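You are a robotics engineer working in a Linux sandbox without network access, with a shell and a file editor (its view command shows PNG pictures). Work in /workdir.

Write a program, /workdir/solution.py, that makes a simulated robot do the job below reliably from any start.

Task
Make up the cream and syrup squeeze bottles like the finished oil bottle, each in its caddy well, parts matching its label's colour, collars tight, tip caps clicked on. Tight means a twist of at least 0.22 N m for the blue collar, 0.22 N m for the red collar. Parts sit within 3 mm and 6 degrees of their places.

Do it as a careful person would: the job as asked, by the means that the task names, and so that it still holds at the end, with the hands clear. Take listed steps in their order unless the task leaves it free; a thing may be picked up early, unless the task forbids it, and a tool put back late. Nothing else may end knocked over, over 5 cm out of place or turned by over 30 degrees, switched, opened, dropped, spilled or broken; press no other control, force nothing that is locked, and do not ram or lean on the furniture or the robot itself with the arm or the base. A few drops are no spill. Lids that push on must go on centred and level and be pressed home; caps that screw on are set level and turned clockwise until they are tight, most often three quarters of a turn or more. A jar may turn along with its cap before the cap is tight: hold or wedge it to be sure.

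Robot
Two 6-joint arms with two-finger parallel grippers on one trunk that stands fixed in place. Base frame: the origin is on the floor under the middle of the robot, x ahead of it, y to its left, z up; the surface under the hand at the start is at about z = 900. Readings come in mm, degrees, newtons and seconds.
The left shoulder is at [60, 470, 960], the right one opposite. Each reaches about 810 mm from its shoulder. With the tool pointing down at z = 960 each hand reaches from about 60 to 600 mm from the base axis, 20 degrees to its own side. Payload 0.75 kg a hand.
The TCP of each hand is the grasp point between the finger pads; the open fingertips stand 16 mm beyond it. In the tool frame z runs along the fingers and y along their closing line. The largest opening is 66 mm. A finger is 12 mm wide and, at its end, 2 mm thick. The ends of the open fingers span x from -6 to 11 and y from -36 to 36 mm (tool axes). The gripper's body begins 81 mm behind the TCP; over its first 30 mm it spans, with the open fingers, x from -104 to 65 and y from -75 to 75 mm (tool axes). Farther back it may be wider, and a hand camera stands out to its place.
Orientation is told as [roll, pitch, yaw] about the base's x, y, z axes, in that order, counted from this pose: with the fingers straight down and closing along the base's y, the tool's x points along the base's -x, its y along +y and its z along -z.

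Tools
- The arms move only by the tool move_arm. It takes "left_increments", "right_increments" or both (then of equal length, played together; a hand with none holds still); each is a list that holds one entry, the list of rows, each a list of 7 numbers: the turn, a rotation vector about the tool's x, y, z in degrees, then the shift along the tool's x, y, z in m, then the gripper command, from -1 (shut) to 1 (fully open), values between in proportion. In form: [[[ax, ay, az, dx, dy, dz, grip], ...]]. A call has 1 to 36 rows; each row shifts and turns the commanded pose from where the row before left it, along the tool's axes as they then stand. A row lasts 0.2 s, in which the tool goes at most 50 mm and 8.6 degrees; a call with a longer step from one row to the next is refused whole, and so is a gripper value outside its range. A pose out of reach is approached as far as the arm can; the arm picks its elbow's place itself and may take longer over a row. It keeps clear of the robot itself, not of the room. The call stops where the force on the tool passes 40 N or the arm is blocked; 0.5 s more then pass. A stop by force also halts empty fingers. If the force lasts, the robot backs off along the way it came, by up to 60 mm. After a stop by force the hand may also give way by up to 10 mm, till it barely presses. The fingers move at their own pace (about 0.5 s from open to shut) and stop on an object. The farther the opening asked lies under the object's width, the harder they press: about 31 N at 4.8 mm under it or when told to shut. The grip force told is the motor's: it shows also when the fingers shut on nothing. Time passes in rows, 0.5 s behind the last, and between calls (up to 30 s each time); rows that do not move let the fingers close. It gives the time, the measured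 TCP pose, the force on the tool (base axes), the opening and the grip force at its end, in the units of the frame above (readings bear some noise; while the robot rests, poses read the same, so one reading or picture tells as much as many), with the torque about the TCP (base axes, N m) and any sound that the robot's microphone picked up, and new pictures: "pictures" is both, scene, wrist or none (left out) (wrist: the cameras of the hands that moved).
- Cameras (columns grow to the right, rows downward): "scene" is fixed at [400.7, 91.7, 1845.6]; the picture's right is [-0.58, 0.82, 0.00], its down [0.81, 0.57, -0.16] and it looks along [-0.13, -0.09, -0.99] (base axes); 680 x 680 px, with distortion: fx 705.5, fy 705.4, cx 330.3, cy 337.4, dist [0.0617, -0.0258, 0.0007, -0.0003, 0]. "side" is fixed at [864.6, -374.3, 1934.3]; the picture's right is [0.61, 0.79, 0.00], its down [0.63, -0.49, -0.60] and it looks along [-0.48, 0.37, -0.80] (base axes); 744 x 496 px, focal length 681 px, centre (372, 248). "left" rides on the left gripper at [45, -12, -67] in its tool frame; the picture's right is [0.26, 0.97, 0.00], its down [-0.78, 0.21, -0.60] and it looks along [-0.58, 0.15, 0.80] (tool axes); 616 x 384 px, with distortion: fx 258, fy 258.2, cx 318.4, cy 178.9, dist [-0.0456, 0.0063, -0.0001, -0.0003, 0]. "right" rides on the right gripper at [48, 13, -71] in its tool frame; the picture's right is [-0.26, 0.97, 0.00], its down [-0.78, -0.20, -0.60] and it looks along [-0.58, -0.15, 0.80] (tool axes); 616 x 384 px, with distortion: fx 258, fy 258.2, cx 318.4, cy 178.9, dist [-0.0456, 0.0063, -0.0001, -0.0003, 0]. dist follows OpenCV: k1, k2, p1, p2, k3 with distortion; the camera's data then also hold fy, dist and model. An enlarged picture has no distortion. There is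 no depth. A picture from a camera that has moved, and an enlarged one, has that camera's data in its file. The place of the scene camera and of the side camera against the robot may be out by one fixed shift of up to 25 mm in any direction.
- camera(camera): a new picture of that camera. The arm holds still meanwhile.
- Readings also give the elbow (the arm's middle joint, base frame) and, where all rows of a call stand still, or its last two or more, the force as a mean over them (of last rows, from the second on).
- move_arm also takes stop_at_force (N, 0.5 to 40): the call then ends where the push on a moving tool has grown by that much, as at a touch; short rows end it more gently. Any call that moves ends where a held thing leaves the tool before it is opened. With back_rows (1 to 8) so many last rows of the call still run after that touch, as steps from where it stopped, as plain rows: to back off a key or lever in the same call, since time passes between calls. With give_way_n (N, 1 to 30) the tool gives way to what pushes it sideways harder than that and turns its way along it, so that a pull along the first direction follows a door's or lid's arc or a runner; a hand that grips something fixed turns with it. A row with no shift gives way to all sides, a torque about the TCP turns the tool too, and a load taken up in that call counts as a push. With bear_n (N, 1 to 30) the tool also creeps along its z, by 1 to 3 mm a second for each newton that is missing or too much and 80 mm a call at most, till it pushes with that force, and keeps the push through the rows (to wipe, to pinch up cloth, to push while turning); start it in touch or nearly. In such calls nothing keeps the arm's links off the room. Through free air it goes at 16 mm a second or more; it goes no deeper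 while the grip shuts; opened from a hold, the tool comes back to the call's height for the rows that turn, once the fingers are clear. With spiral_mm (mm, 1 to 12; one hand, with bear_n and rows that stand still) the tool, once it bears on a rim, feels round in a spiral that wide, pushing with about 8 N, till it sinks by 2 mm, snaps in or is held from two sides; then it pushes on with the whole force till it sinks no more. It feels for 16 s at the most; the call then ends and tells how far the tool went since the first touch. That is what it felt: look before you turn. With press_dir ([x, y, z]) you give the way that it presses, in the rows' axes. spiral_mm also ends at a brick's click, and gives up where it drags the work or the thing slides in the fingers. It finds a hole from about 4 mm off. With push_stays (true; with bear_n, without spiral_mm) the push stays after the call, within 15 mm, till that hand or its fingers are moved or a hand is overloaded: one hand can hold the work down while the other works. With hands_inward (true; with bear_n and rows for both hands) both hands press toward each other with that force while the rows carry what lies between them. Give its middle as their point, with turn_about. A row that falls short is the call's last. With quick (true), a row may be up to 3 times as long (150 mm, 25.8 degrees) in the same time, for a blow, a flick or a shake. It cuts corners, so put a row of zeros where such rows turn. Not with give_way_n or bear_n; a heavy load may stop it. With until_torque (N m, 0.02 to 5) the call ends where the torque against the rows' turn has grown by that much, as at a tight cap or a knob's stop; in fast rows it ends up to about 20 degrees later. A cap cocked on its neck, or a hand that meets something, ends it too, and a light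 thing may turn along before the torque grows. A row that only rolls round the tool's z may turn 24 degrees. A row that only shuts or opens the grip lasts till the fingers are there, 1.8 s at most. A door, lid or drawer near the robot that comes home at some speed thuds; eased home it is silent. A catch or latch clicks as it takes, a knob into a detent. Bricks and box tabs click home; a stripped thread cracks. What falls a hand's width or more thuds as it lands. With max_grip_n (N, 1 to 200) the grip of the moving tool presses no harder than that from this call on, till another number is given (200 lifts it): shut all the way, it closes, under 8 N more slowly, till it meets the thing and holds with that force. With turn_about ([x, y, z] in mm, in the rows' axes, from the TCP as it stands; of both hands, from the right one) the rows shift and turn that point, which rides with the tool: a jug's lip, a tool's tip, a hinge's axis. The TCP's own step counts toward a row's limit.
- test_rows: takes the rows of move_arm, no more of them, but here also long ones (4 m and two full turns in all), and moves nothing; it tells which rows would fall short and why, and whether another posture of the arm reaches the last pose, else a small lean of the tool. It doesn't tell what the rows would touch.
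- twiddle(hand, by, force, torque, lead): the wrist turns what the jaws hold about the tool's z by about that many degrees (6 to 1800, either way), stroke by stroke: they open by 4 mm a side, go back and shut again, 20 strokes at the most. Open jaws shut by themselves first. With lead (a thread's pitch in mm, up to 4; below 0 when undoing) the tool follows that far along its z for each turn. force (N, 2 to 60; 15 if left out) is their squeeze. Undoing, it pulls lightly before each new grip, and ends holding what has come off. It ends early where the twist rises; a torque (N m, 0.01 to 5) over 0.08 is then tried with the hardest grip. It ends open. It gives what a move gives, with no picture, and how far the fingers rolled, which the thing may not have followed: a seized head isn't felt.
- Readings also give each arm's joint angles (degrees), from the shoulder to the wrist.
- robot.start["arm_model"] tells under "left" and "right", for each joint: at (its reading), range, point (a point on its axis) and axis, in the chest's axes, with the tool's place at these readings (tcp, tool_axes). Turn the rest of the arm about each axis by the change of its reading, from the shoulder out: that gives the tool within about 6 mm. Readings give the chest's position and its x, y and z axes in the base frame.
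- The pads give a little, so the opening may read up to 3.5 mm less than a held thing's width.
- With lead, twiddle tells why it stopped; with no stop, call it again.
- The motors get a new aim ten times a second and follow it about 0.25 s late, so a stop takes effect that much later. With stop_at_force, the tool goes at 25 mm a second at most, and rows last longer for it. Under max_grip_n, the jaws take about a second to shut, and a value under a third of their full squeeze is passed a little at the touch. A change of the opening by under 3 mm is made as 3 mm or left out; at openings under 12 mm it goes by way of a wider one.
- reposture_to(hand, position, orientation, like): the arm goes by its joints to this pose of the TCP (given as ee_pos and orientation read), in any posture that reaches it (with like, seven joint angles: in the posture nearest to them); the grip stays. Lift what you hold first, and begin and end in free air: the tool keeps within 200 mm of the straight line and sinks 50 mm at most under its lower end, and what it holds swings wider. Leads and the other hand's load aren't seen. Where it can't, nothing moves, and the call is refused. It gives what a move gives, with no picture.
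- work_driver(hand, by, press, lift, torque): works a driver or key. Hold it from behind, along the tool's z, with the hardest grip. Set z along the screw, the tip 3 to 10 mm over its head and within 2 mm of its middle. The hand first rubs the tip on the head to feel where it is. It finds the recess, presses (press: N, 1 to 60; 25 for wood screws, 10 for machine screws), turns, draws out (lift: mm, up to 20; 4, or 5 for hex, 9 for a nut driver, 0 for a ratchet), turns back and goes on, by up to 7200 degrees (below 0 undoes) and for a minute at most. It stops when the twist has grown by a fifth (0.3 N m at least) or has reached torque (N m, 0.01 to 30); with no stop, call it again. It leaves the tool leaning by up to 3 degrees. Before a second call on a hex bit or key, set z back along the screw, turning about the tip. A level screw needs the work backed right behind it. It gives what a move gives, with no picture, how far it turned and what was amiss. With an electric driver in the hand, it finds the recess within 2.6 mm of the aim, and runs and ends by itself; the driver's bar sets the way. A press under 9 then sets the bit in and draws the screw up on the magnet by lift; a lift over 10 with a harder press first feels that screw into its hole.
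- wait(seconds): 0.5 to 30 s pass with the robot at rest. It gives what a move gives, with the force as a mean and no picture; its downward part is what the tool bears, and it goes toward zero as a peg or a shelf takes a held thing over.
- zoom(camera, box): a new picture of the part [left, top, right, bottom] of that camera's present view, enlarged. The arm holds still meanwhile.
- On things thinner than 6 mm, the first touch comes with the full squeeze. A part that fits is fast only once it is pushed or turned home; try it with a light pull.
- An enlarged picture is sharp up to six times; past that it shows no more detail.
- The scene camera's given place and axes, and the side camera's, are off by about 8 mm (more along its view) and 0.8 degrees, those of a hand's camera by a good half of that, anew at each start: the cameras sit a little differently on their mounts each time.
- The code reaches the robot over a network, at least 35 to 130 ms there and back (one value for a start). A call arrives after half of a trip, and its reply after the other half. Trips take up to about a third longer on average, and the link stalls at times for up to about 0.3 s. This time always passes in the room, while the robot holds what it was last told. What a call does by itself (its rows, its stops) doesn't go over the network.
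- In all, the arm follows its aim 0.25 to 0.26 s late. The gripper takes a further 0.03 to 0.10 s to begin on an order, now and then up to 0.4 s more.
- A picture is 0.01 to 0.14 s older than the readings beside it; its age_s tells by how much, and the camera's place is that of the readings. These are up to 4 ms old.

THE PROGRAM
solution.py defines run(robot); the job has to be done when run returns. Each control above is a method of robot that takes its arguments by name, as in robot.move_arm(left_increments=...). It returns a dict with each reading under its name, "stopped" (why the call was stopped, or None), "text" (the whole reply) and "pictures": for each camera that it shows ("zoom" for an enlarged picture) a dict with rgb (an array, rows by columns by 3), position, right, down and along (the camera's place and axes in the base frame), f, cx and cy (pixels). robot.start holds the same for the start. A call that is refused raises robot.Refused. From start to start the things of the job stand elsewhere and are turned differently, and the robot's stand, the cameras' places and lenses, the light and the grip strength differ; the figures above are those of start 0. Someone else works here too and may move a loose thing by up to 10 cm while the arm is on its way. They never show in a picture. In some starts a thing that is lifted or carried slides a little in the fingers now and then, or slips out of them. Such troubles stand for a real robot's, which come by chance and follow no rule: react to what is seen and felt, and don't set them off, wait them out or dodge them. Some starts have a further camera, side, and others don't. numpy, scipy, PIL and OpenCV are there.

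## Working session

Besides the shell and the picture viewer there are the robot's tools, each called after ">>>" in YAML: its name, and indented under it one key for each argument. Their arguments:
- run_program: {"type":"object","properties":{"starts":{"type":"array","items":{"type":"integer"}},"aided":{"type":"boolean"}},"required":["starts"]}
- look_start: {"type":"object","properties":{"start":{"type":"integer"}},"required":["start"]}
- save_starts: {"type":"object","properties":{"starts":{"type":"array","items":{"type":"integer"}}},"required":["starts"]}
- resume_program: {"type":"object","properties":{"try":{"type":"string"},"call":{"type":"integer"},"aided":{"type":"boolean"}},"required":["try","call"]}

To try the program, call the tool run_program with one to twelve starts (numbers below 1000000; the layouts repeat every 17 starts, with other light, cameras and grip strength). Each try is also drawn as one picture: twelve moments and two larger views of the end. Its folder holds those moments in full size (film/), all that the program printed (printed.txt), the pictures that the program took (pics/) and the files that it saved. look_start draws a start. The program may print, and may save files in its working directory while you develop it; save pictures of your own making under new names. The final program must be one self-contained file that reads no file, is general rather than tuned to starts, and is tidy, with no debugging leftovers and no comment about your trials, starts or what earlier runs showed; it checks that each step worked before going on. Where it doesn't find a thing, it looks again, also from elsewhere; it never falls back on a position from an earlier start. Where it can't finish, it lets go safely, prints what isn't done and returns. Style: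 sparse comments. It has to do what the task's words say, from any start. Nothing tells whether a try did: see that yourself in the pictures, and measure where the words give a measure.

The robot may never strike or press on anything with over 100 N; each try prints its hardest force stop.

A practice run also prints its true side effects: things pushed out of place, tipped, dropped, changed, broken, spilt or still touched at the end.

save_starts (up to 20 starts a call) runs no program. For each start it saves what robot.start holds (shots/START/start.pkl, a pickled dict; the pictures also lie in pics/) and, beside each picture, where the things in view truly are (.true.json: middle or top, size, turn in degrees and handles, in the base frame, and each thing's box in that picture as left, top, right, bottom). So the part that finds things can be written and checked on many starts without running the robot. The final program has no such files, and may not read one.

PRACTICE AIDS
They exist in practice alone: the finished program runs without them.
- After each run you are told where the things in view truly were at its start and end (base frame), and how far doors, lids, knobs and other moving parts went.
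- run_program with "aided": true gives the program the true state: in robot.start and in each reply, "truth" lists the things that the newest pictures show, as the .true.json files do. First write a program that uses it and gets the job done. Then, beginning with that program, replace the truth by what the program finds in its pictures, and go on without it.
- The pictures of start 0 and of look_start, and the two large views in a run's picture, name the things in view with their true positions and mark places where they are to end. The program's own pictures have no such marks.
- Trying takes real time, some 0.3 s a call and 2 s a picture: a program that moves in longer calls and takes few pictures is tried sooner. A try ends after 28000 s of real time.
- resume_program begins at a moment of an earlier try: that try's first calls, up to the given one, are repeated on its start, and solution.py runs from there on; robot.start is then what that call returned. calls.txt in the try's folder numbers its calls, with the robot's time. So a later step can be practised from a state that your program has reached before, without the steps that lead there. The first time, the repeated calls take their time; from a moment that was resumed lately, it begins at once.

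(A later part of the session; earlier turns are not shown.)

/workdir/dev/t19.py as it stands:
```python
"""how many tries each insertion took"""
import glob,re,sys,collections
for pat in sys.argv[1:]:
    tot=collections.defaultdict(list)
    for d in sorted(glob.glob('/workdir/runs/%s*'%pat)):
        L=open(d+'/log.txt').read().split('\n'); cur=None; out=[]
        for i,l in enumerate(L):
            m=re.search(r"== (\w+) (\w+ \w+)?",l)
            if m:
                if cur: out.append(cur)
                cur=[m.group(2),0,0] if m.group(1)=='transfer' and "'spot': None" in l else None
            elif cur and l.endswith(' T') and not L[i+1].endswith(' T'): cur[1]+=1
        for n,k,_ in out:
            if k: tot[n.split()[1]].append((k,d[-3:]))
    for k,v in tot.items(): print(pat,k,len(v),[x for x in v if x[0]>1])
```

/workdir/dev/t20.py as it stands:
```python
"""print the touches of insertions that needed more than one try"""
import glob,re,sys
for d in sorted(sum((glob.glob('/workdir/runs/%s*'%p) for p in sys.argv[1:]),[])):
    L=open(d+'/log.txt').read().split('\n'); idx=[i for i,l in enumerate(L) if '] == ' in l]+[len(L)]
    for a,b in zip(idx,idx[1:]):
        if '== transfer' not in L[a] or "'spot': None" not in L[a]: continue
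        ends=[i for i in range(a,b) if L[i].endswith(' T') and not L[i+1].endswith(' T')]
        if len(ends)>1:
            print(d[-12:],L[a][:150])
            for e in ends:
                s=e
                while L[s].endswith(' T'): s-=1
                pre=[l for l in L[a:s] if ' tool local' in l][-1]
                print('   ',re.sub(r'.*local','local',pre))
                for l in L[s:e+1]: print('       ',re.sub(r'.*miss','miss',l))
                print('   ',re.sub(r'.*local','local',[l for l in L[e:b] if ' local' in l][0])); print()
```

```bash
cd /workdir; mkdir -p bak/v6; cp parts/* bak/v6/; python3 dev/t19.py 025; python3 dev/t20.py 025_start327 | head -90
```

```text
025 bottle 25 [(2, '317'), (4, '327')]
025 nozzle 25 []
025 collar 24 []
025 cap 24 []
025_start327 [257 428s] == transfer red bottle {'cost': 6.2, 'side': 'left', 'grip': 78.5, 'tilt': 49.0, 'take': -21.1, 'put': -76.1, 'spot': None} (checkpoint 257
    local [64.2   0.04 60.79] lean 128.7 | at [457.82 112.81 945.64] lean 0.1 | true [453.0, 116.0] z945.0 yaw 105 tilt 2
        miss [ 0.61 -0.54  0.55] turn 0.3 F [-4.9  3.5 -2.2] Tz -0.11 w46.5 ++---+ 
        miss [-0.62  0.33 -4.55] turn 1.0 F [1.1 2.6 7.6] Tz -0.32 w46.5 -+++-- T
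    local [64.28 -0.03 60.69] lean 128.6 | at [458.1  112.73 934.37] lean 0.7 | true [454.0, 116.0] z934.0 yaw 105 tilt 3

    local [64.34  0.01 60.62] lean 128.5 | at [458.94 113.79 948.45] lean 0.2 | true [454.0, 116.0] z947.0 yaw 105 tilt 2
        miss [ 0.9   1.59 -0.25] turn 0.3 F [ 1.1 -0.7  1.7] Tz -0.19 w46.5 -+++-- 
        miss [ 0.5   2.22 -4.84] turn 0.7 F [0.7 0.  6.5] Tz -0.20 w46.5 -+++-- T
    local [64.27 -0.02 60.68] lean 128.6 | at [457.27 110.67 934.6 ] lean 0.9 | true [453.0, 113.0] z934.0 yaw 105 tilt 3

    local [64.35  0.03 60.62] lean 128.5 | at [460.42 112.61 950.2 ] lean 0.5 | true [455.0, 115.0] z949.0 yaw 105 tilt 3
        miss [ 0.26 -1.25  0.68] turn 0.2 F [1.7 0.6 2.3] Tz -0.19 w46.5 ++++-- 
        miss [ 0.01  2.14 -5.2 ] turn 0.4 F [0.7 1.6 4.6] Tz -0.09 w46.5 ++++-- T
    local [64.26  0.05 60.63] lean 128.6 | at [458.06 110.89 934.92] lean 0.7 | true [453.0, 113.0] z934.0 yaw 105 tilt 3

    local [64.26  0.05 60.63] lean 128.6 | at [458.06 110.89 934.92] lean 0.7 | true [453.0, 113.0] z934.0 yaw 105 tilt 3
        miss [ 0.69  0.96 -1.74] turn 0.4 F [ 2.1 -0.1  1.3] Tz -0.12 w46.5 +++--- 
        miss [-0.78 -0.46 -2.95] turn 0.6 F [1.3 1.7 5.5] Tz -0.16 w46.5 -++--- T
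    local [364.94 146.8  900.  ] lean 0.0 | at [364.94 146.8  900.  ] lean 0.0 | true [360.0, 148.0] z900.0 yaw 45 tilt 0
```

```bash
cd /workdir; for s in 307 317; do L=$(grep -n 'did not click' runs/025_start$s/log.txt | head -1 | cut -d: -f1); sed -n "$((L-26)),$((L+30))p" runs/025_start$s/log.txt | cut -c1-170 | awk '/== click/{f=1} f' | grep -v '  pic' | head -48; echo; done
```

```text
[524 858s] == click blue cap (checkpoint 524) real 1397s cpu 191s pics 134
[526 862s]     l 2 [ 472.   127.8 1142.3  -39.7   35. ] miss [-0.97  0.36 -0.79] turn 0.3 F [ 6.8 -4.9  2. ] Tz 0.00 w0.0 +-+--+ 
[527 862s]     blue cap in blue nozzle local [ 0.15 -0.34 38.22] lean 1.1 | at [ 493.92  108.9  1061.35] lean 1.4 | true [484.0, 112.0] z1061.0 yaw 176 tilt 0
[528 864s]     l 3 [ 482.9  118.6 1121.9  -39.7   35. ] miss [-0.01  0.31 -4.62] turn 0.7 F [ 2.1 -1.4  4.9] Tz -0.03 w0.0 +++--- 
[529 865s]     l 2 [ 488.2  114.2 1112.1  -39.7   35. ] miss [-0.1   0.64 -1.16] turn 0.2 F [ 0.3 -0.4  3.8] Tz 0.03 w0.0 +++--+ 
[530 866s]     l 1 [ 491.8  111.2 1105.5  -39.7   35. ] miss [-0.08  0.64  0.07] turn 0.3 F [ 2.5 -1.3  4.2] Tz -0.01 w0.0 +++--+ 
[531 867s]     l 1 [ 491.8  111.2 1101.5  -39.7   35. ] miss [-0.44  0.41  1.69] turn 0.2 F [ 1.8 -1.4  4.9] Tz -0.02 w0.0 +++--+ 
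[532 868s]     l 1 [ 491.8  111.2 1098.5  -39.7   35. ] miss [ 0.64 -0.47  0.36] turn 0.5 F [-2.9  2.7  0.6] Tz 0.02 w0.0 -++++- 
[533 869s]     l 1 [ 491.8  111.2 1095.5  -39.7   35. ] miss [ 0.55 -0.48 -2.33] turn 0.6 F [-3.2  2.3  2.2] Tz 0.03 w0.0 -+++-- T
[534 870s]     bear 1.0 miss [-4.09  2.73 -2.5 ] F [ 3.7 -4.7 17.4] False
[535 871s]     l 3 [ 491.8  111.2 1106.5  -39.7   35. ] miss [ 0.1  -0.86  3.06] turn 0.7 F [-10.2   8.5  -6.9] Tz 0.03 w0.0 ++--++ 
[536 872s]     l 2 [ 487.3  114.9 1116.7  -39.7   35. ] miss [ 0.28 -0.72  1.31] turn 0.4 F [ 1.2 -0.5 -5.5] Tz -0.03 w0.0 +--++- 
[537 874s]     l 4 [ 471.9  127.7 1148.4  -39.7   35. ] miss [ 1.08 -0.57  0.3 ] turn 0.1 F [ 0.6 -0.4 -5.5] Tz -0.02 w0.0 +--+++ 
[538 874s]     blue cap in blue nozzle local [ 0.08 -0.37 38.94] lean 0.6 | at [ 494.11  108.79 1062.08] lean 0.8 | true [485.0, 112.0] z1061.0 yaw 174 tilt 0
[538 874s] TROUBLE the blue cap did not click
[539 876s] == click blue cap (checkpoint 539) real 1412s cpu 193s pics 136
[541 878s]     l 1 [ 472.1  127.4 1143.1  -39.7   35. ] miss [-0.63  0.38 -2.05] turn 1.2 F [12.6 -9.5  7. ] Tz -0.08 w0.0 +-+--+ 
[542 878s]     blue cap in blue nozzle local [-0.06 -0.55 38.89] lean 0.5 | at [ 494.09  108.98 1062.02] lean 0.8 | true [485.0, 112.0] z1061.0 yaw 174 tilt 0
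[543 880s]     l 3 [ 483.1  118.5 1122.6  -39.7   35. ] miss [-0.4   0.57  0.85] turn 0.2 F [-9.8  8.4 -7.8] Tz -0.01 w0.0 +++--- 
[544 881s]     l 2 [ 488.4  114.1 1112.8  -39.7   35. ] miss [ 1.06 -0.26  0.17] turn 0.5 F [-9.8  7.2 -4.5] Tz 0.04 w0.0 +++--- 
[545 882s]     l 1 [ 491.9  111.1 1106.2  -39.7   35. ] miss [-0.82  1.48 -5.57] turn 0.9 F [ 0.8 -0.7  5.3] Tz 0.03 w0.0 -+++-- 
[546 883s]     l 1 [ 491.9  111.1 1106.2  -39.7   35. ] miss [-0.05  0.59 -1.4 ] turn 0.4 F [-0.3  0.7  1.7] Tz 0.02 w0.0 -++++- 
[547 884s]     l 1 [ 491.9  111.1 1102.2  -39.7   35. ] miss [-0.83 -0.19 -0.16] turn 0.2 F [ 1.6 -1.8  5.6] Tz 0.01 w0.0 -+++-- 
[548 885s]     l 1 [ 491.9  111.1 1099.2  -39.7   35. ] miss [-0.23 -0.12  0.37] turn 0.3 F [ 1.9 -2.   5.8] Tz 0.03 w0.0 ++++-- 
[549 886s]     l 1 [ 491.9  111.1 1096.2  -39.7   35. ] miss [-0.95  0.62 -1.66] turn 0.3 F [ 4.7 -3.9  9.8] Tz 0.02 w0.0 +++--+ T
[550 887s]     bear 1.0 miss [-0.5   0.11 -1.43] F [-2.5  2.6  9.7] False
[551 888s]     bear 1.6 miss [-0.82  0.53 -1.25] F [ 2.8 -2.1 18.3] False
[552 889s] !! stopped=None | left joints allow a turn about the tool's z of: [170.0, -170.0] heard: snap
[552 889s]     bear 2.2 miss [-0.92  0.63 -0.35] F [ 0.4  0.3 20.8] True
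[553 890s]     l 3 [ 491.9  111.1 1107.2  -39.7   35. ] miss [ 1.49 -1.43  2.89] turn 1.0 F [-10.1   8.   -6.4] Tz -0.06 w0.0 -+-++- 
[554 892s]     l 2 [ 487.5  114.8 1117.4  -39.7   35. ] miss [-1.18 -0.51  2.56] turn 0.2 F [ 1.1 -1.4 -6.1] Tz 0.03 w0.0 ---+++ 
[555 893s]     l 4 [ 472.1  127.6 1149.1  -39.7   35. ] miss [0.64 0.15 1.07] turn 0.1 F [ 0.1 -0.5 -5.6] Tz -0.07 w0.0 +--+++ 
[556 893s]     blue cap in blue nozzle local [-0.12 -0.9  37.58] lean 0.4 | at [ 494.21  108.61 1060.73] lean 0.8 | true [484.0, 112.0] z1060.0 yaw 175 tilt 0
[557 895s] == inspect  (checkpoint 557) real 1428s cpu 195s pics 138
[558 897s]     l 5 [ 439.1   44.9 1095.   -32.7   36.7] miss [-1.11 -0.03 -3.09] turn 0.2 F [-7.2  9.2 -4.5] Tz 0.00 w16.0 ++---+ 
[560 906s]     l 33 [ 230.  450. 1160.    0.   10.] miss [ 1.21 -1.94  0.16] turn 0.8 F [ 2.9 -1.6 -2.8] Tz 0.04 w16.0 ---++- 
[560 906s] end real 1436s cpu 197s pics 139

[275 487s] == click red cap (checkpoint 275) real 850s cpu 100s pics 74
[277 491s]     r 1 [ 489.9  -45.  1133.5   44.7   49. ] miss [0.65 0.57 2.72] turn 0.5 F [ 3.5  3.4 -3.6] Tz -0.07 w0.0 +--+++ 
[278 491s]     red cap in red nozzle local [-0.41  0.29 38.34] lean 1.2 | at [ 519.53  -16.11 1061.03] lean 1.6 | true [525.0, -14.0] z1061.0 yaw 159 tilt 0
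[279 493s]     r 3 [ 503.3  -32.  1117.1   44.7   49. ] miss [ 0.4  -0.59  5.66] turn 0.4 F [ -9.9 -10.1  -4.8] Tz 0.02 w0.0 ++-+-+ 
[280 494s]     r 2 [ 509.7  -25.6 1109.2   44.7   49. ] miss [0.49 0.28 1.6 ] turn 0.3 F [-11.  -11.6  -5.6] Tz 0.03 w0.0 -+---- 
[281 495s]     r 1 [ 514.   -21.4 1104.    44.7   49. ] miss [-0.45 -0.07  1.08] turn 0.2 F [-12.4 -11.7  -6.2] Tz 0.03 w0.0 -+---+ 
[282 496s]     r 1 [ 514.   -21.4 1100.    44.7   49. ] miss [-1.02 -0.42 -0.2 ] turn 0.4 F [4.7 3.2 5.6] Tz 0.06 w0.0 +++--+ 
[283 497s]     r 1 [ 514.   -21.4 1097.    44.7   49. ] miss [ 1.06 -0.15  1.26] turn 0.8 F [-6.4 -5.5 -2.1] Tz -0.04 w0.0 -++++- 
[284 498s]     r 1 [ 514.   -21.4 1094.    44.7   49. ] miss [ 0.53 -0.29 -1.86] turn 0.7 F [1.9 2.4 5.6] Tz 0.00 w0.0 -++--- T
[285 499s]     bear 1.0 miss [-6.7   0.74 -0.11] F [11.5  9.2 17.4] False
[286 501s]     r 3 [ 514.   -21.4 1105.    44.7   49. ] miss [-1.23  1.5  -0.17] turn 0.2 F [-12.7 -11.8  -6.7] Tz 0.02 w0.0 ++--++ 
[287 502s]     r 2 [ 508.6  -26.7 1113.5   44.7   49. ] miss [ 0.9  -1.35 -6.53] turn 1.0 F [13.1 12.8  4.7] Tz -0.08 w0.0 +-++++ 
[288 504s]     r 4 [ 489.9  -45.2 1139.5   44.7   49. ] miss [ 0.12  0.51 -3.17] turn 0.5 F [12.5 11.2  6.4] Tz 0.01 w0.0 --+-++ 
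[289 504s]     red cap in red nozzle local [-0.32  0.51 38.29] lean 1.0 | at [ 519.47  -15.7  1060.98] lean 1.3 | true [524.0, -14.0] z1061.0 yaw 157 tilt 0
[289 504s] TROUBLE the red cap did not click
[290 506s] == click red cap (checkpoint 290) real 871s cpu 102s pics 76
[292 508s]     r 1 [ 489.9  -44.8 1133.5   44.7   49. ] miss [ 0.05  0.76 -0.91] turn 0.4 F [12.1 12.5  7.3] Tz 0.03 w0.0 --++-- 
[293 508s]     red cap in red nozzle local [-0.16  0.54 38.27] lean 1.0 | at [ 519.47  -15.7  1060.96] lean 1.3 | true [524.0, -14.0] z1061.0 yaw 157 tilt 0
[294 510s]     r 3 [ 503.3  -31.5 1117.    44.7   49. ] miss [0.52 1.68 5.61] turn 0.5 F [-10.3 -10.4  -5.7] Tz 0.02 w0.0 ++---+ 
[295 512s]     r 2 [ 509.7  -25.2 1109.2   44.7   49. ] miss [-0.59  0.53  1.05] turn 0.1 F [-12.3 -12.5  -6.4] Tz -0.01 w0.0 ++---+ 
[296 513s]     r 1 [ 514.   -20.9 1103.9   44.7   49. ] miss [-0.77  1.14  0.99] turn 0.3 F [-10.7 -12.3  -5.6] Tz 0.05 w0.0 ++---+ 
[297 514s]     r 1 [ 514.   -20.9 1103.9   44.7   49. ] miss [-0.58 -1.79 -0.87] turn 0.3 F [-12.4 -12.6  -6.8] Tz 0.01 w0.0 ++-+++ 
[298 515s]     r 1 [ 514.   -20.9 1103.9   44.7   49. ] miss [ 0.   -0.07  0.54] turn 0.4 F [-13.1 -11.4  -6.8] Tz -0.02 w0.0 -+-++- 
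[299 516s]     r 1 [ 514.   -20.9 1099.9   44.7   49. ] miss [ 0.23 -1.43  0.55] turn 0.8 F [1.4 2.3 5.4] Tz -0.04 w0.0 -+++-- 
[300 517s] !! stopped=None | right joints allow a turn about the tool's z of: [170.0, -170.0] heard: snap
[300 517s]     r 1 [ 514.   -20.9 1096.9   44.7   49. ] miss [-0.24 -1.31  0.04] turn 0.3 F [14.9 13.9  4.8] Tz 0.09 w0.0 --+--+ 
[301 518s]     r 1 [ 514.   -20.9 1093.9   44.7   49. ] miss [-0.88 -0.09 -1.73] turn 0.1 F [14.1 13.4  5.2] Tz 0.06 w0.0 --+--+ T
[302 519s]     bear 1.0 miss [-1.57 -0.7  -1.08] F [ 9.   8.6 17. ] True
[303 521s]     r 3 [ 514.   -20.9 1104.9   44.7   49. ] miss [0.89 1.55 2.4 ] turn 0.4 F [-12.1 -10.5  -7.2] Tz -0.02 w0.0 -+-++- 
[304 522s]     r 2 [ 508.7  -26.2 1113.5   44.7   49. ] miss [ 1.14  2.28 -5.78] turn 0.4 F [14.7 13.6  6.6] Tz 0.03 w0.0 --++-- 
[305 524s]     r 4 [ 489.9  -44.8 1139.4   44.7   49. ] miss [-1.58 -2.3  -1.97] turn 0.7 F [12.2 12.1  4.6] Tz -0.03 w0.0 +-+++- 
[306 524s]     red cap in red nozzle local [-0.24  0.53 38.36] lean 1.0 | at [ 519.38  -15.84 1061.05] lean 1.3 | true [524.0, -14.0] z1061.0 yaw 157 tilt 0
[307 526s] == transfer blue bottle {'cost': 46.0, 'side': 'left', 'grip': 118, 'tilt': 35.0, 'take': -32.2, 'put': -64.2, 'spot': array([419.,  54.])} (checkpoint 307) re
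[308 543s]     r 33 [ 230. -450. 1160.   -0.   10.] miss [3.65 0.52 1.16] turn 0.8 F [6.  1.6 5.3] Tz -0.05 w16.0 --+++- 
[310 552s]     l 30 [ 502.5  145.2 1125.8  -32.2   35. ] miss [0.15 1.68 0.27] turn 0.3 F [-8.2  4.7 -3.7] Tz 0.02 w50.9 ++-+-- 
[312 555s]     l 5 [ 538.9  122.2 1064.3  -32.2   35. ] miss [ 0.17 -0.92  0.62] turn 0.4 F [-10.1   7.2  -4.2] Tz 0.03 w50.9 -+-+-- 
[313 555s]     blue bottle in None local [564.55 106.09 900.  ] lean 0.0 | at [564.55 106.09 900.  ] lean 0.0 | true [570.0, 107.0] z900.0 yaw -17 tilt 0
[314 557s]     l 3 [ 550.8  114.8 1043.8  -32.2   35. ] miss [ 0.23  0.16 -0.83] turn 0.4 F [-11.5   7.6  -2.6] Tz 0.02 w50.9 -+-+-+ 
[315 558s]     l 2 [ 556.6  111.1 1034.   -32.2   35. ] miss [-0.04 -0.09 -1.27] turn 0.2 F [-10.7   8.5  -3.1] Tz 0.02 w50.9 ++---+ 
[316 560s]     l 1 [ 560.5  108.6 1027.5  -32.2   35. ] miss [ 0.39  0.41 -0.32] turn 0.3 F [-10.6   8.7  -3.8] Tz -0.03 w50.9 ++---+ 
[318 563s]     l 5 [ 560.5  108.6 1052.5  -32.2   35. ] miss [-1.26 -0.26  5.77] turn 0.4 F [-8.5  5.6 -5.2] Tz -0.03 w27.7 -+-++- 
```

```bash
cd /workdir; for s in 312; do for L in $(grep -n 'does not show' runs/025_start$s/log.txt | cut -d: -f1); do sed -n "$((L-12)),$((L+3))p" runs/025_start$s/log.txt | cut -c1-200; echo; done; done; grep -E 'confirm|retrace|FAILED|== ' runs/025_start226/log.txt | cut -c1-150 | sed -n 1,75p
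```

```text
[322 534s]   pic82 left ccad:0.93/0.9 goil:0.90/0.8 rcol:0.96/0.9 rnoz:0.88/0.2 rbot:0.83/1.0 S6 
[322 534s]     red nozzle in left tool local [20.52  0.05 24.29] lean 130.7 | at [ 361.32  158.05 1052.71] lean 0.6 | true [363.0, 159.0] z1053.0 yaw 71 tilt 1
[323 539s]     l 12 [ 426.5  116.1 1078.6  -31.9   48.9] miss [1.07 2.26 0.43] turn 0.3 F [-0.1 -0.7  4.2] Tz 0.11 w14.4 -++--+ 
[324 539s]   pic83 left ccad:1.00/0.3 rcol:0.97/0.4 bcap:0.78/0.7 S2 FAILED {'blue collar': 0.13, 'red nozzle': 0.7, 'blue bottle': 0.15, 'red bottle': 0.22}
[324 539s]   pic84 retrace left red nozzle True 0.88
[324 539s]   pic85 retrace left red bottle False 0.10
[325 539s]   pic86 confirm left red bottle [741.46  78.51 900.  ] False 0.37
[326 539s]   pic87 confirm left red bottle [763.35  96.54 923.57] False 0.27
[327 539s]   pic88 scene goil:0.89/0.1 bcap:0.86/1.0 S20 FAILED {'blue collar': 0.78, 'blue nozzle': 0.13, 'red nozzle': 0.72, 'blue bottle': 0.26, 'red collar': 1.0, 'red cap': 1.0, 'caddy': 0.69}
[328 539s]   pic89 confirm scene red bottle [712.9  120.57 923.57] False 0.10
[329 539s]   pic90 confirm scene red bottle [714.59  63.03 900.  ] False 0.17
[330 539s]   pic91 side ccad:0.93/0.1 goil:0.94/0.1 bcol:0.94/0.3 rcol:0.99/0.1 rnoz:0.63/1.8 bbot:0.92/0.1 bcap:0.92/0.3 rcap:1.00/0.1 S21 FAILED {'blue nozzle': 0.09}
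[330 539s] TROUBLE the red bottle does not show where it should
[330 539s]     red nozzle in left tool local [20.18  0.15 25.15] lean 130.9 | at [ 431.61  111.07 1046.66] lean 0.3 | true [431.0, 112.0] z1044.0 yaw 71 tilt 1
[332 558s]   pic92 scene goil:0.88/0.1 bcap:0.88/0.1 S2 FAILED {'blue collar': 0.78, 'red nozzle': 0.74, 'blue nozzle': 0.12, 'blue bottle': 0.25, 'red cap': 1.0, 'caddy': 0.7, 'red collar': 1.0}
[333 558s]   pic93 confirm scene red bottle [762.39  98.46 923.57] False 0.18

[338 576s]     l 5 [342.4  53.7 945.5 -31.6  49.3] miss [-0.02 -0.39 -0.4 ] turn 0.2 F [-0.4 -1.4  4.5] Tz 0.19 w14.4 +++--+ 
[339 577s]     l 2 [342.4  53.7 937.5 -31.6  49.3] miss [ 0.07  0.   -0.76] turn 0.4 F [-0.1 -1.1  4.3] Tz 0.21 w14.4 -++--+ 
[340 579s]     l 3 [342.4  53.7 928.5 -31.6  49.3] miss [-0.98  0.29 -2.46] turn 0.3 F [ 0.3 -0.1  6.2] Tz 0.23 w14.4 +++--+ T
[342 581s]     l 2 [336.   57.7 937.  -31.6  49.3] miss [-0.8  -0.52  3.64] turn 0.6 F [ 5.4 -8.4 -4.9] Tz -0.16 w37.7 +-+++- 
[343 582s]     l 4 [313.4  71.6 962.9 -31.6  49.3] miss [-0.62  0.07  0.94] turn 0.3 F [ 4.4 -8.9 -3.2] Tz -0.21 w37.7 +-+++- 
[344 582s]   pic98 left ccad:0.73/0.2 bcol:0.91/0.2 rcol:0.97/0.3 bnoz:1.00/0.2 rnoz:0.93/1.5 bbot:1.00/0.2 bcap:1.00/0.4 S2 
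[344 582s]   pic99 retrace left red bottle False 0.00
[345 582s]   pic100 confirm left red bottle [437.8   42.61 923.57] False 0.23
[346 582s]   pic101 scene ccad:0.85/0.1 goil:0.90/0.1 bcol:0.96/0.1 rcol:1.00/0.1 bnoz:0.82/0.1 bbot:0.91/0.1 bcap:0.98/0.0 rcap:1.00/0.1 S2 FAILED {'red nozzle': 0.71}
[347 582s]   pic102 confirm scene red bottle [711.64  74.98 923.57] False 0.07
[348 582s]   pic103 confirm scene red bottle [709.83  68.03 900.  ] False 0.22
[349 582s]   pic104 side ccad:0.92/0.1 goil:0.96/0.1 bcol:0.94/0.1 rcol:0.99/0.1 rnoz:0.90/0.2 bbot:0.90/0.1 bcap:0.96/0.1 rcap:1.00/0.1 S1 FAILED {'blue nozzle': 0.09}
[349 582s] TROUBLE the red bottle does not show where it should
[349 582s]     red nozzle in None local [347.33  50.5  900.  ] lean 0.0 | at [347.33  50.5  900.  ] lean 0.0 | true [349.0, 51.0] z900.0 yaw 71 tilt 0
[350 602s]     l 29 [ 230.  450. 1160.    0.   10.] miss [2.99 3.45 3.27] turn 1.6 F [-4.2 -0.6 -6.2] Tz 0.04 w37.7 -+-++- 
[351 602s]   pic105 scene ccad:0.89/0.1 goil:0.79/0.0 bcol:0.97/0.1 rcol:1.00/0.0 bnoz:0.95/0.1 rnoz:0.91/0.2 bbot:0.91/0.0 bcap:0.98/0.1 rcap:1.00/0.0 S2 

[0 0s] == survey  (checkpoint 0) real 0s cpu 2s pics 4
[4 9s]   pic2 confirm scene caddy [533. 153. 900.] True 0.95
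[5 9s]   pic3 confirm scene blue collar [488.74 393.73 900.  ] True 0.73
[6 9s]   pic4 confirm scene red collar [572.71 -26.25 900.  ] True 0.86
[7 9s]   pic5 confirm scene blue nozzle [411.54  12.49 900.  ] True 1.00
[8 9s]   pic6 confirm scene red nozzle [393.97 293.96 900.  ] True 0.98
[9 9s]   pic7 confirm scene red bottle [ 464.84 -109.8   900.  ] True 0.96
[10 9s]   pic8 confirm scene blue cap [384.42  78.87 900.  ] True 1.00
[11 9s]   pic9 confirm scene red cap [433.44 228.55 900.  ] True 1.00
[12 9s]   pic10 side ccad:0.97/10.3 rcol:1.00/13.9 bnoz:0.95/12.1 rnoz:0.94/6.5 rbot:0.83/15.5 bcap:1.00/11.6 rcap:1.00/8.0 S5 FAILED {'blue collar': 
[13 9s]   pic11 confirm side green oil [559.17 392.27 900.  ] True 0.91
[14 9s]   pic12 confirm side blue bottle [541.48 296.99 900.  ] True 0.83
[17 26s]   pic13 left ccad:0.91/5.8 goil:0.64/15.1 bcol:0.99/15.0 rcol:1.00/5.8 bnoz:0.66/10.2 rnoz:0.84/11.8 bbot:0.87/11.5 bcap:1.00/9.8 rcap:1.00/9
[25 56s]   pic17 right  S33 FAILED {'red collar': 0.45, 'red bottle': 0.89, 'caddy': 0.47, 'blue nozzle': 0.75, 'blue bottle': 0.26, 'red cap': 1.0, '
[25 56s]   pic18 retrace right blue collar False 0.00
[25 56s]   pic19 retrace right blue nozzle False 0.10
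[25 56s]   pic20 retrace right red nozzle False 0.00
[26 56s]   pic21 confirm right red nozzle [327.36 318.38 916.6 ] False 0.14
[27 56s]   pic22 confirm right red nozzle [485.12 -31.41 916.6 ] False 0.09
[28 56s]   pic23 confirm right red nozzle [728.15 145.67 916.6 ] False 0.12
[28 56s]   pic24 retrace right red bottle False 0.03
[29 56s]   pic25 confirm right red bottle [406.05 -86.86 923.57] False 0.26
[30 56s]   pic26 confirm right red bottle [430.35 -40.71 900.  ] False 0.26
[31 56s]   pic27 confirm right red bottle [684.05 139.96 923.57] False 0.19
[31 56s]   pic28 retrace right red cap False 0.00
[32 56s]   pic29 confirm right red cap [335.26 324.74 907.4 ] False 0.00
[33 56s]   pic30 confirm right red cap [319.57 329.89 907.4 ] False 0.25
[34 56s]   pic31 confirm right red cap [328.75 332.66 900.  ] False 0.43
[35 56s]   pic32 confirm right red cap [468.9    5.19 907.4 ] False 0.32
[37 94s]   pic33 right  S0 FAILED {'caddy': 0.64, 'red collar': 1.0}
[37 94s]   pic34 retrace right caddy False 0.38
[38 94s]   pic35 confirm right caddy [632. 219. 900.] False 0.39
[39 94s]   pic36 confirm right caddy [ 569. -360.  900.] False 0.21
[39 94s]   pic37 retrace right blue collar False 0.00
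[39 94s]   pic38 retrace right red collar False 0.20
[40 94s]   pic39 confirm right red collar [510.97  46.63 900.  ] False 0.00
[41 94s]   pic40 confirm right red collar [474.09 -39.5  900.  ] False 0.21
[41 94s]   pic41 retrace right blue nozzle False 0.02
[41 94s]   pic42 retrace right red nozzle False 0.00
[42 94s]   pic43 confirm right red nozzle [497.06  47.22 916.6 ] False 0.21
[43 94s]   pic44 confirm right red nozzle [510.28  44.66 900.  ] False 0.23
[44 94s]   pic45 confirm right red nozzle [469.52 -70.4  916.6 ] False 0.28
[44 94s]   pic46 retrace right red bottle False 0.11
[45 94s]   pic47 confirm right red bottle [496.44 -37.75 923.57] False 0.20
[46 94s]   pic48 confirm right red bottle [432.57 -49.17 900.  ] False 0.29
[47 94s]   pic49 confirm right red bottle [398.97   5.43 923.57] False 0.19
[47 94s]   pic50 retrace right red cap False 0.00
[48 94s]   pic51 confirm right red cap [627.11 227.25 907.4 ] False 0.00
[50 124s]   pic52 right  S0 FAILED {'blue cap': 1.0, 'green oil': 0.51, 'blue bottle': 0.9}
[50 124s]   pic53 retrace right caddy True 0.63
[50 124s]   pic54 retrace right green oil False 0.57
[50 124s]   pic55 retrace right blue collar False 0.56
[50 124s]   pic56 retrace right red collar False 0.55
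[51 124s]   pic57 confirm right red collar [578.94   4.66 900.  ] False 0.21
[52 124s]   pic58 confirm right red collar [717.88  99.86 900.  ] False 0.22
[53 124s]   pic59 confirm right red collar [500.46 -41.19 900.  ] False 0.62
[53 124s]   pic60 retrace right blue nozzle False 0.51
[54 124s]   pic61 confirm right blue nozzle [498.24 366.74 916.6 ] False 0.14
[55 124s]   pic62 confirm right blue nozzle [427.46  19.61 916.6 ] False 0.16
[55 124s]   pic63 retrace right red nozzle False 0.53
[56 124s]   pic64 confirm right red nozzle [576.94 -16.08 916.6 ] False 0.30
[57 124s]   pic65 confirm right red nozzle [693.11  85.12 916.6 ] False 0.17
[58 124s]   pic66 confirm right red nozzle [575.62  -1.23 900.  ] False 0.18
[59 124s]   pic67 confirm right red nozzle [413.07 285.36 916.6 ] False 0.04
[59 124s]   pic68 retrace right blue bottle False 0.41
[60 124s]   pic69 confirm right blue bottle [550.12 301.8  923.57] True 0.40
[60 124s]   pic70 retrace right red bottle False 0.38
[61 124s]   pic71 confirm right red bottle [474.69 -95.9  900.  ] False 0.39
[62 124s]   pic72 confirm right red bottle [495.08 -30.15 923.57] False 0.12
[63 124s]   pic73 confirm right red bottle [777.68 203.35 900.  ] False 0.40
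[64 124s]   pic74 confirm right red bottle [718.23  82.83 923.57] False 0.12
[65 124s]   pic75 confirm right red bottle [449.04 -26.51 923.57] False 0.11
[65 124s]   pic76 retrace right blue cap False 0.00
[66 124s]   pic77 confirm right blue cap [424.29  35.99 907.4 ] False 0.33
[67 124s]   pic78 confirm right blue cap [431.85  35.34 900.  ] False 0.32
```

```bash
cd /workdir; ls; wc -l parts/*; cat build.sh; cat tools/res.sh; cat solution.py; cat dev/hook.py
```

```text
bak
build.sh
dev
parts
pics
runs
shots
solution.py
start0
tools
view
  180 parts/a_geometry.py
  141 parts/b_model.py
  364 parts/c_vision.py
  175 parts/d_eyes.py
  287 parts/e_motion.py
  159 parts/f_plan.py
  303 parts/g_job.py
  185 parts/h_job.py
 1794 total
#!/bin/sh
cd /workdir && cat parts/[a-z]_*.py > dev/sol.py
#!/bin/sh
# res.sh [checkpoint file]: point solution.py at the dev build
if [ -n "$1" ]; then echo "import sys; sys.path.insert(0,'/workdir/dev')
import hook
run=hook.resume('/workdir/runs/$1')" > /workdir/solution.py
else echo "import sys; sys.path.insert(0,'/workdir/dev')
import hook
run=hook.wrap_run()" > /workdir/solution.py; fi
/workdir/build.sh
import sys; sys.path.insert(0,'/workdir/dev')
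import hook
run=hook.wrap_run()
"""dev logging around the real program"""
from dbg import *
import traceback,re
V=dict(moves=True)
class Rec:
    def __init__(s,robot): s.r=robot; s.start=robot.start; s.Refused=robot.Refused; s.n=0; s.truth={}; s.log=[]; s.t=0; s.pics=0; s.note(robot.start)
    def note(s,r):
        if r.get('truth'): s.truth.update(truths(r['truth']))
        s.t=r.get('time_s',s.t); s.pics+=len(r.get('pictures',{}))
    def __getattr__(s,k):
        if k.startswith('__'): raise AttributeError(k)
        f=getattr(s.r,k)
        def g(**kw):
            r=f(**kw); s.n+=1; s.note(r); s.log.append((k,kw,{a:b for a,b in r.items() if a!='pictures'}))
            t=r.get('text','')
            if r.get('stopped') or 'heard' in t: say('!! stopped=%s'%r.get('stopped'),'|',' '.join(l for l in t.split('\n') if not l.startswith(('left_','right_','chest','time_s')))[:400])
            return r
        return g
R=None; LOGF=None; K=[0]; LAST=[None]
def say(*a,loud=False):
    line='[%d %.0fs] '%(R.n,R.t)+' '.join(map(str,a)); LOGF.write(line+'\n'); LOGF.flush()
    if loud: print(line)
def short(n): w=n.split(); return w[0][0]+w[-1][:3]
def patch(cls,name):
    def deco(f):
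        old=getattr(cls,name); setattr(cls,name,lambda *a,**k:f(old,*a,**k))
    return deco
@patch(Fit,'run')
def _(old,f):
    q=old(f); f.q=q; LAST[0]=f; return q
@patch(Eyes,'register')
def _(old,e,view,names):
    m=e.model
    if view.arm: m.set_arm(view.camera,*view.arm)
    rel=lambda:{n:(inv(m.pose(view.camera))@m.pose(n))[:3,3] for n in THINGS if n in m.things}
    b=rel(); seen,absent=old(e,view,names); a=rel(); f=LAST[0]; K[0]+=1
    say('  pic%d %s'%(K[0],view.camera),' '.join('%s:%.2f/%.1f'%(short(n),q,norm(a[n]-b[n]) if n in a else 0) for n,q in f.q.items()),'S%.0f'%getattr(f,'surprise',0),'FAILED %s'%{n:round(float(v),2) for n,v in absent.items()} if absent else '')
    cv2.imwrite('dbg/%03d.jpg'%K[0],paint(f,text='%d'%K[0])); return seen,absent
@patch(Eyes,'confirm')
def _(old,e,view,name,pose,*a,**k):
    ok=old(e,view,name,pose,*a,**k); K[0]+=1; f=LAST[0]; say('  pic%d confirm'%K[0],view.camera,name,pose[:3,3],ok,'%.2f'%f.q.get(name,0)); cv2.imwrite('dbg/%03d.jpg'%K[0],paint(f,text='%d'%K[0])); return ok
@patch(Arm,'follow')
def _(old,a,places,*b,**k):
    old(a,places,*b,**k)
    say('    %s %d'%(a.side[0],len(places)),a.place.round(1),'miss',a.miss(),'turn %.1f'%norm(turn_between(hand_pose(a.place),a.pose())),'F',a.force,'Tz %.2f'%a.torque[2],'w%.1f'%a.opening,''.join('+' if w>0 else '-' for w in a.way),'T' if (b and b[0]) or k.get('touching') else '')
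def tr(n):
    t=R.truth.get(n); return '' if not t else 'true %s z%s yaw %.0f tilt %.0f'%(t['centre'][:2],t['foot_top_z'][0],t['yaw'],t['tilt'])
def state(j,n):
    m=j.model; T=m.pose(n); L=m.local(n); say('   ',n,'in',m.parent[n],'local',L[:3,3],'lean %.1f'%lean(L),'| at',T[:3,3],'lean %.1f'%lean(T),'|',tr(n))
@patch(Hands,'look')
def _(old,j,arm,name,*w):
    try: return old(j,arm,name,*w)
    finally:
        if name: state(j,name)
@patch(Arm,'bear_down')
def _(old,a,angle):
    old(a,angle); say('    bear %.1f'%angle,'miss',a.miss(),'F',a.force,a.snapped)
@patch(Eyes,'retrace')
def _(old,e,view,name):
    ok=old(e,view,name); K[0]+=1; f=LAST[0]; say('  pic%d retrace'%K[0],view.camera,name,ok,'%.2f'%f.q.get(name,0)); cv2.imwrite('dbg/%03d.jpg'%K[0],paint(f,text='%d'%K[0])); return ok
def save(j,tag):
    rb=j.eyes.robot; holders=[j,j.eyes,*j.arms.values()]
    for h in holders: h.robot=None
    pickle.dump((j,R.n,R.truth,K[0]),open('ck_%d.pkl'%R.n,'wb'))
    for h in holders: h.robot=rb
    say('== %s (checkpoint %d)'%(tag,R.n),'real %.0fs cpu %.0fs pics %d'%(time.time()-T0,time.process_time(),R.pics))
for nm in('transfer','tighten','click','survey','prepare','inspect'):
    def mk(nm):
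        @patch(Job,nm)
        def _(old,j,*a,**k):
            save(j,nm+' '+' '.join(x if isinstance(x,str) else str({p:(round(float(v),1) if isinstance(v,float) else v.height if p=='grip' else v[:2,3] if isinstance(v,np.ndarray) else v) for p,v in vars(x).items()}) if hasattr(x,'cost') else '' for x in a)); return old(j,*a,**k)
    mk(nm)
@patch(Trouble,'__init__')
def _(old,t,*a): old(t,*a); say('TROUBLE',*a)
def load(fn):
    j,R.n,tr0,K[0]=pickle.load(open(fn,'rb')); R.truth={**tr0,**R.truth}
    for h in(j,j.eyes,*j.arms.values()): h.robot=R
    for a in j.arms.values(): vars(a).setdefault('snapped',False); vars(a).setdefault('hold',None)
    vars(j).setdefault('lost',set())
    return j
NOSIDE=lambda r:'left' in r.start.get('pictures',{}) and int(r.start['left_ee_pos'][0]*10)%2==0
def wrap_run(main=None):
    def run(robot):
        global R,LOGF,T0
        R=Rec(robot)
        if NOSIDE(robot): R.start=dict(robot.start,pictures={k:v for k,v in robot.start['pictures'].items() if k!='side'})
        LOGF=open('log.txt','w'); T0=time.time(); os.makedirs('dbg',exist_ok=True)
        say('cameras',list(R.start.get('pictures',{})))
        try: (main or sol.run)(R)
        except Exception as e: say('CRASH',repr(e),[(f.name,f.lineno) for f in traceback.extract_tb(e.__traceback__) if not f.filename.endswith('hook.py') or f is traceback.extract_tb(e.__traceback__)[-1]],loud=True)
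        finally: say('end real %.0fs cpu %.0fs pics %d'%(time.time()-T0,time.process_time(),R.pics),loud=True); pickle.dump(R.log,open('log.pkl','wb'))
    return run

def resume(fn):
    def main(r):
        j=load(fn)
        if not j.order: j.prepare()
        j.assemble(); j.attempt(j.inspect,tries=2); j.attempt(j.park); print('done',sorted(j.done))
    return wrap_run(main)

def resync(j):
    for a in j.arms.values():
        a.read(R.start); j.model.set_arm(a.side,a.q,a.opening)
        try: a.halt('resync')
        except Trouble: pass
```

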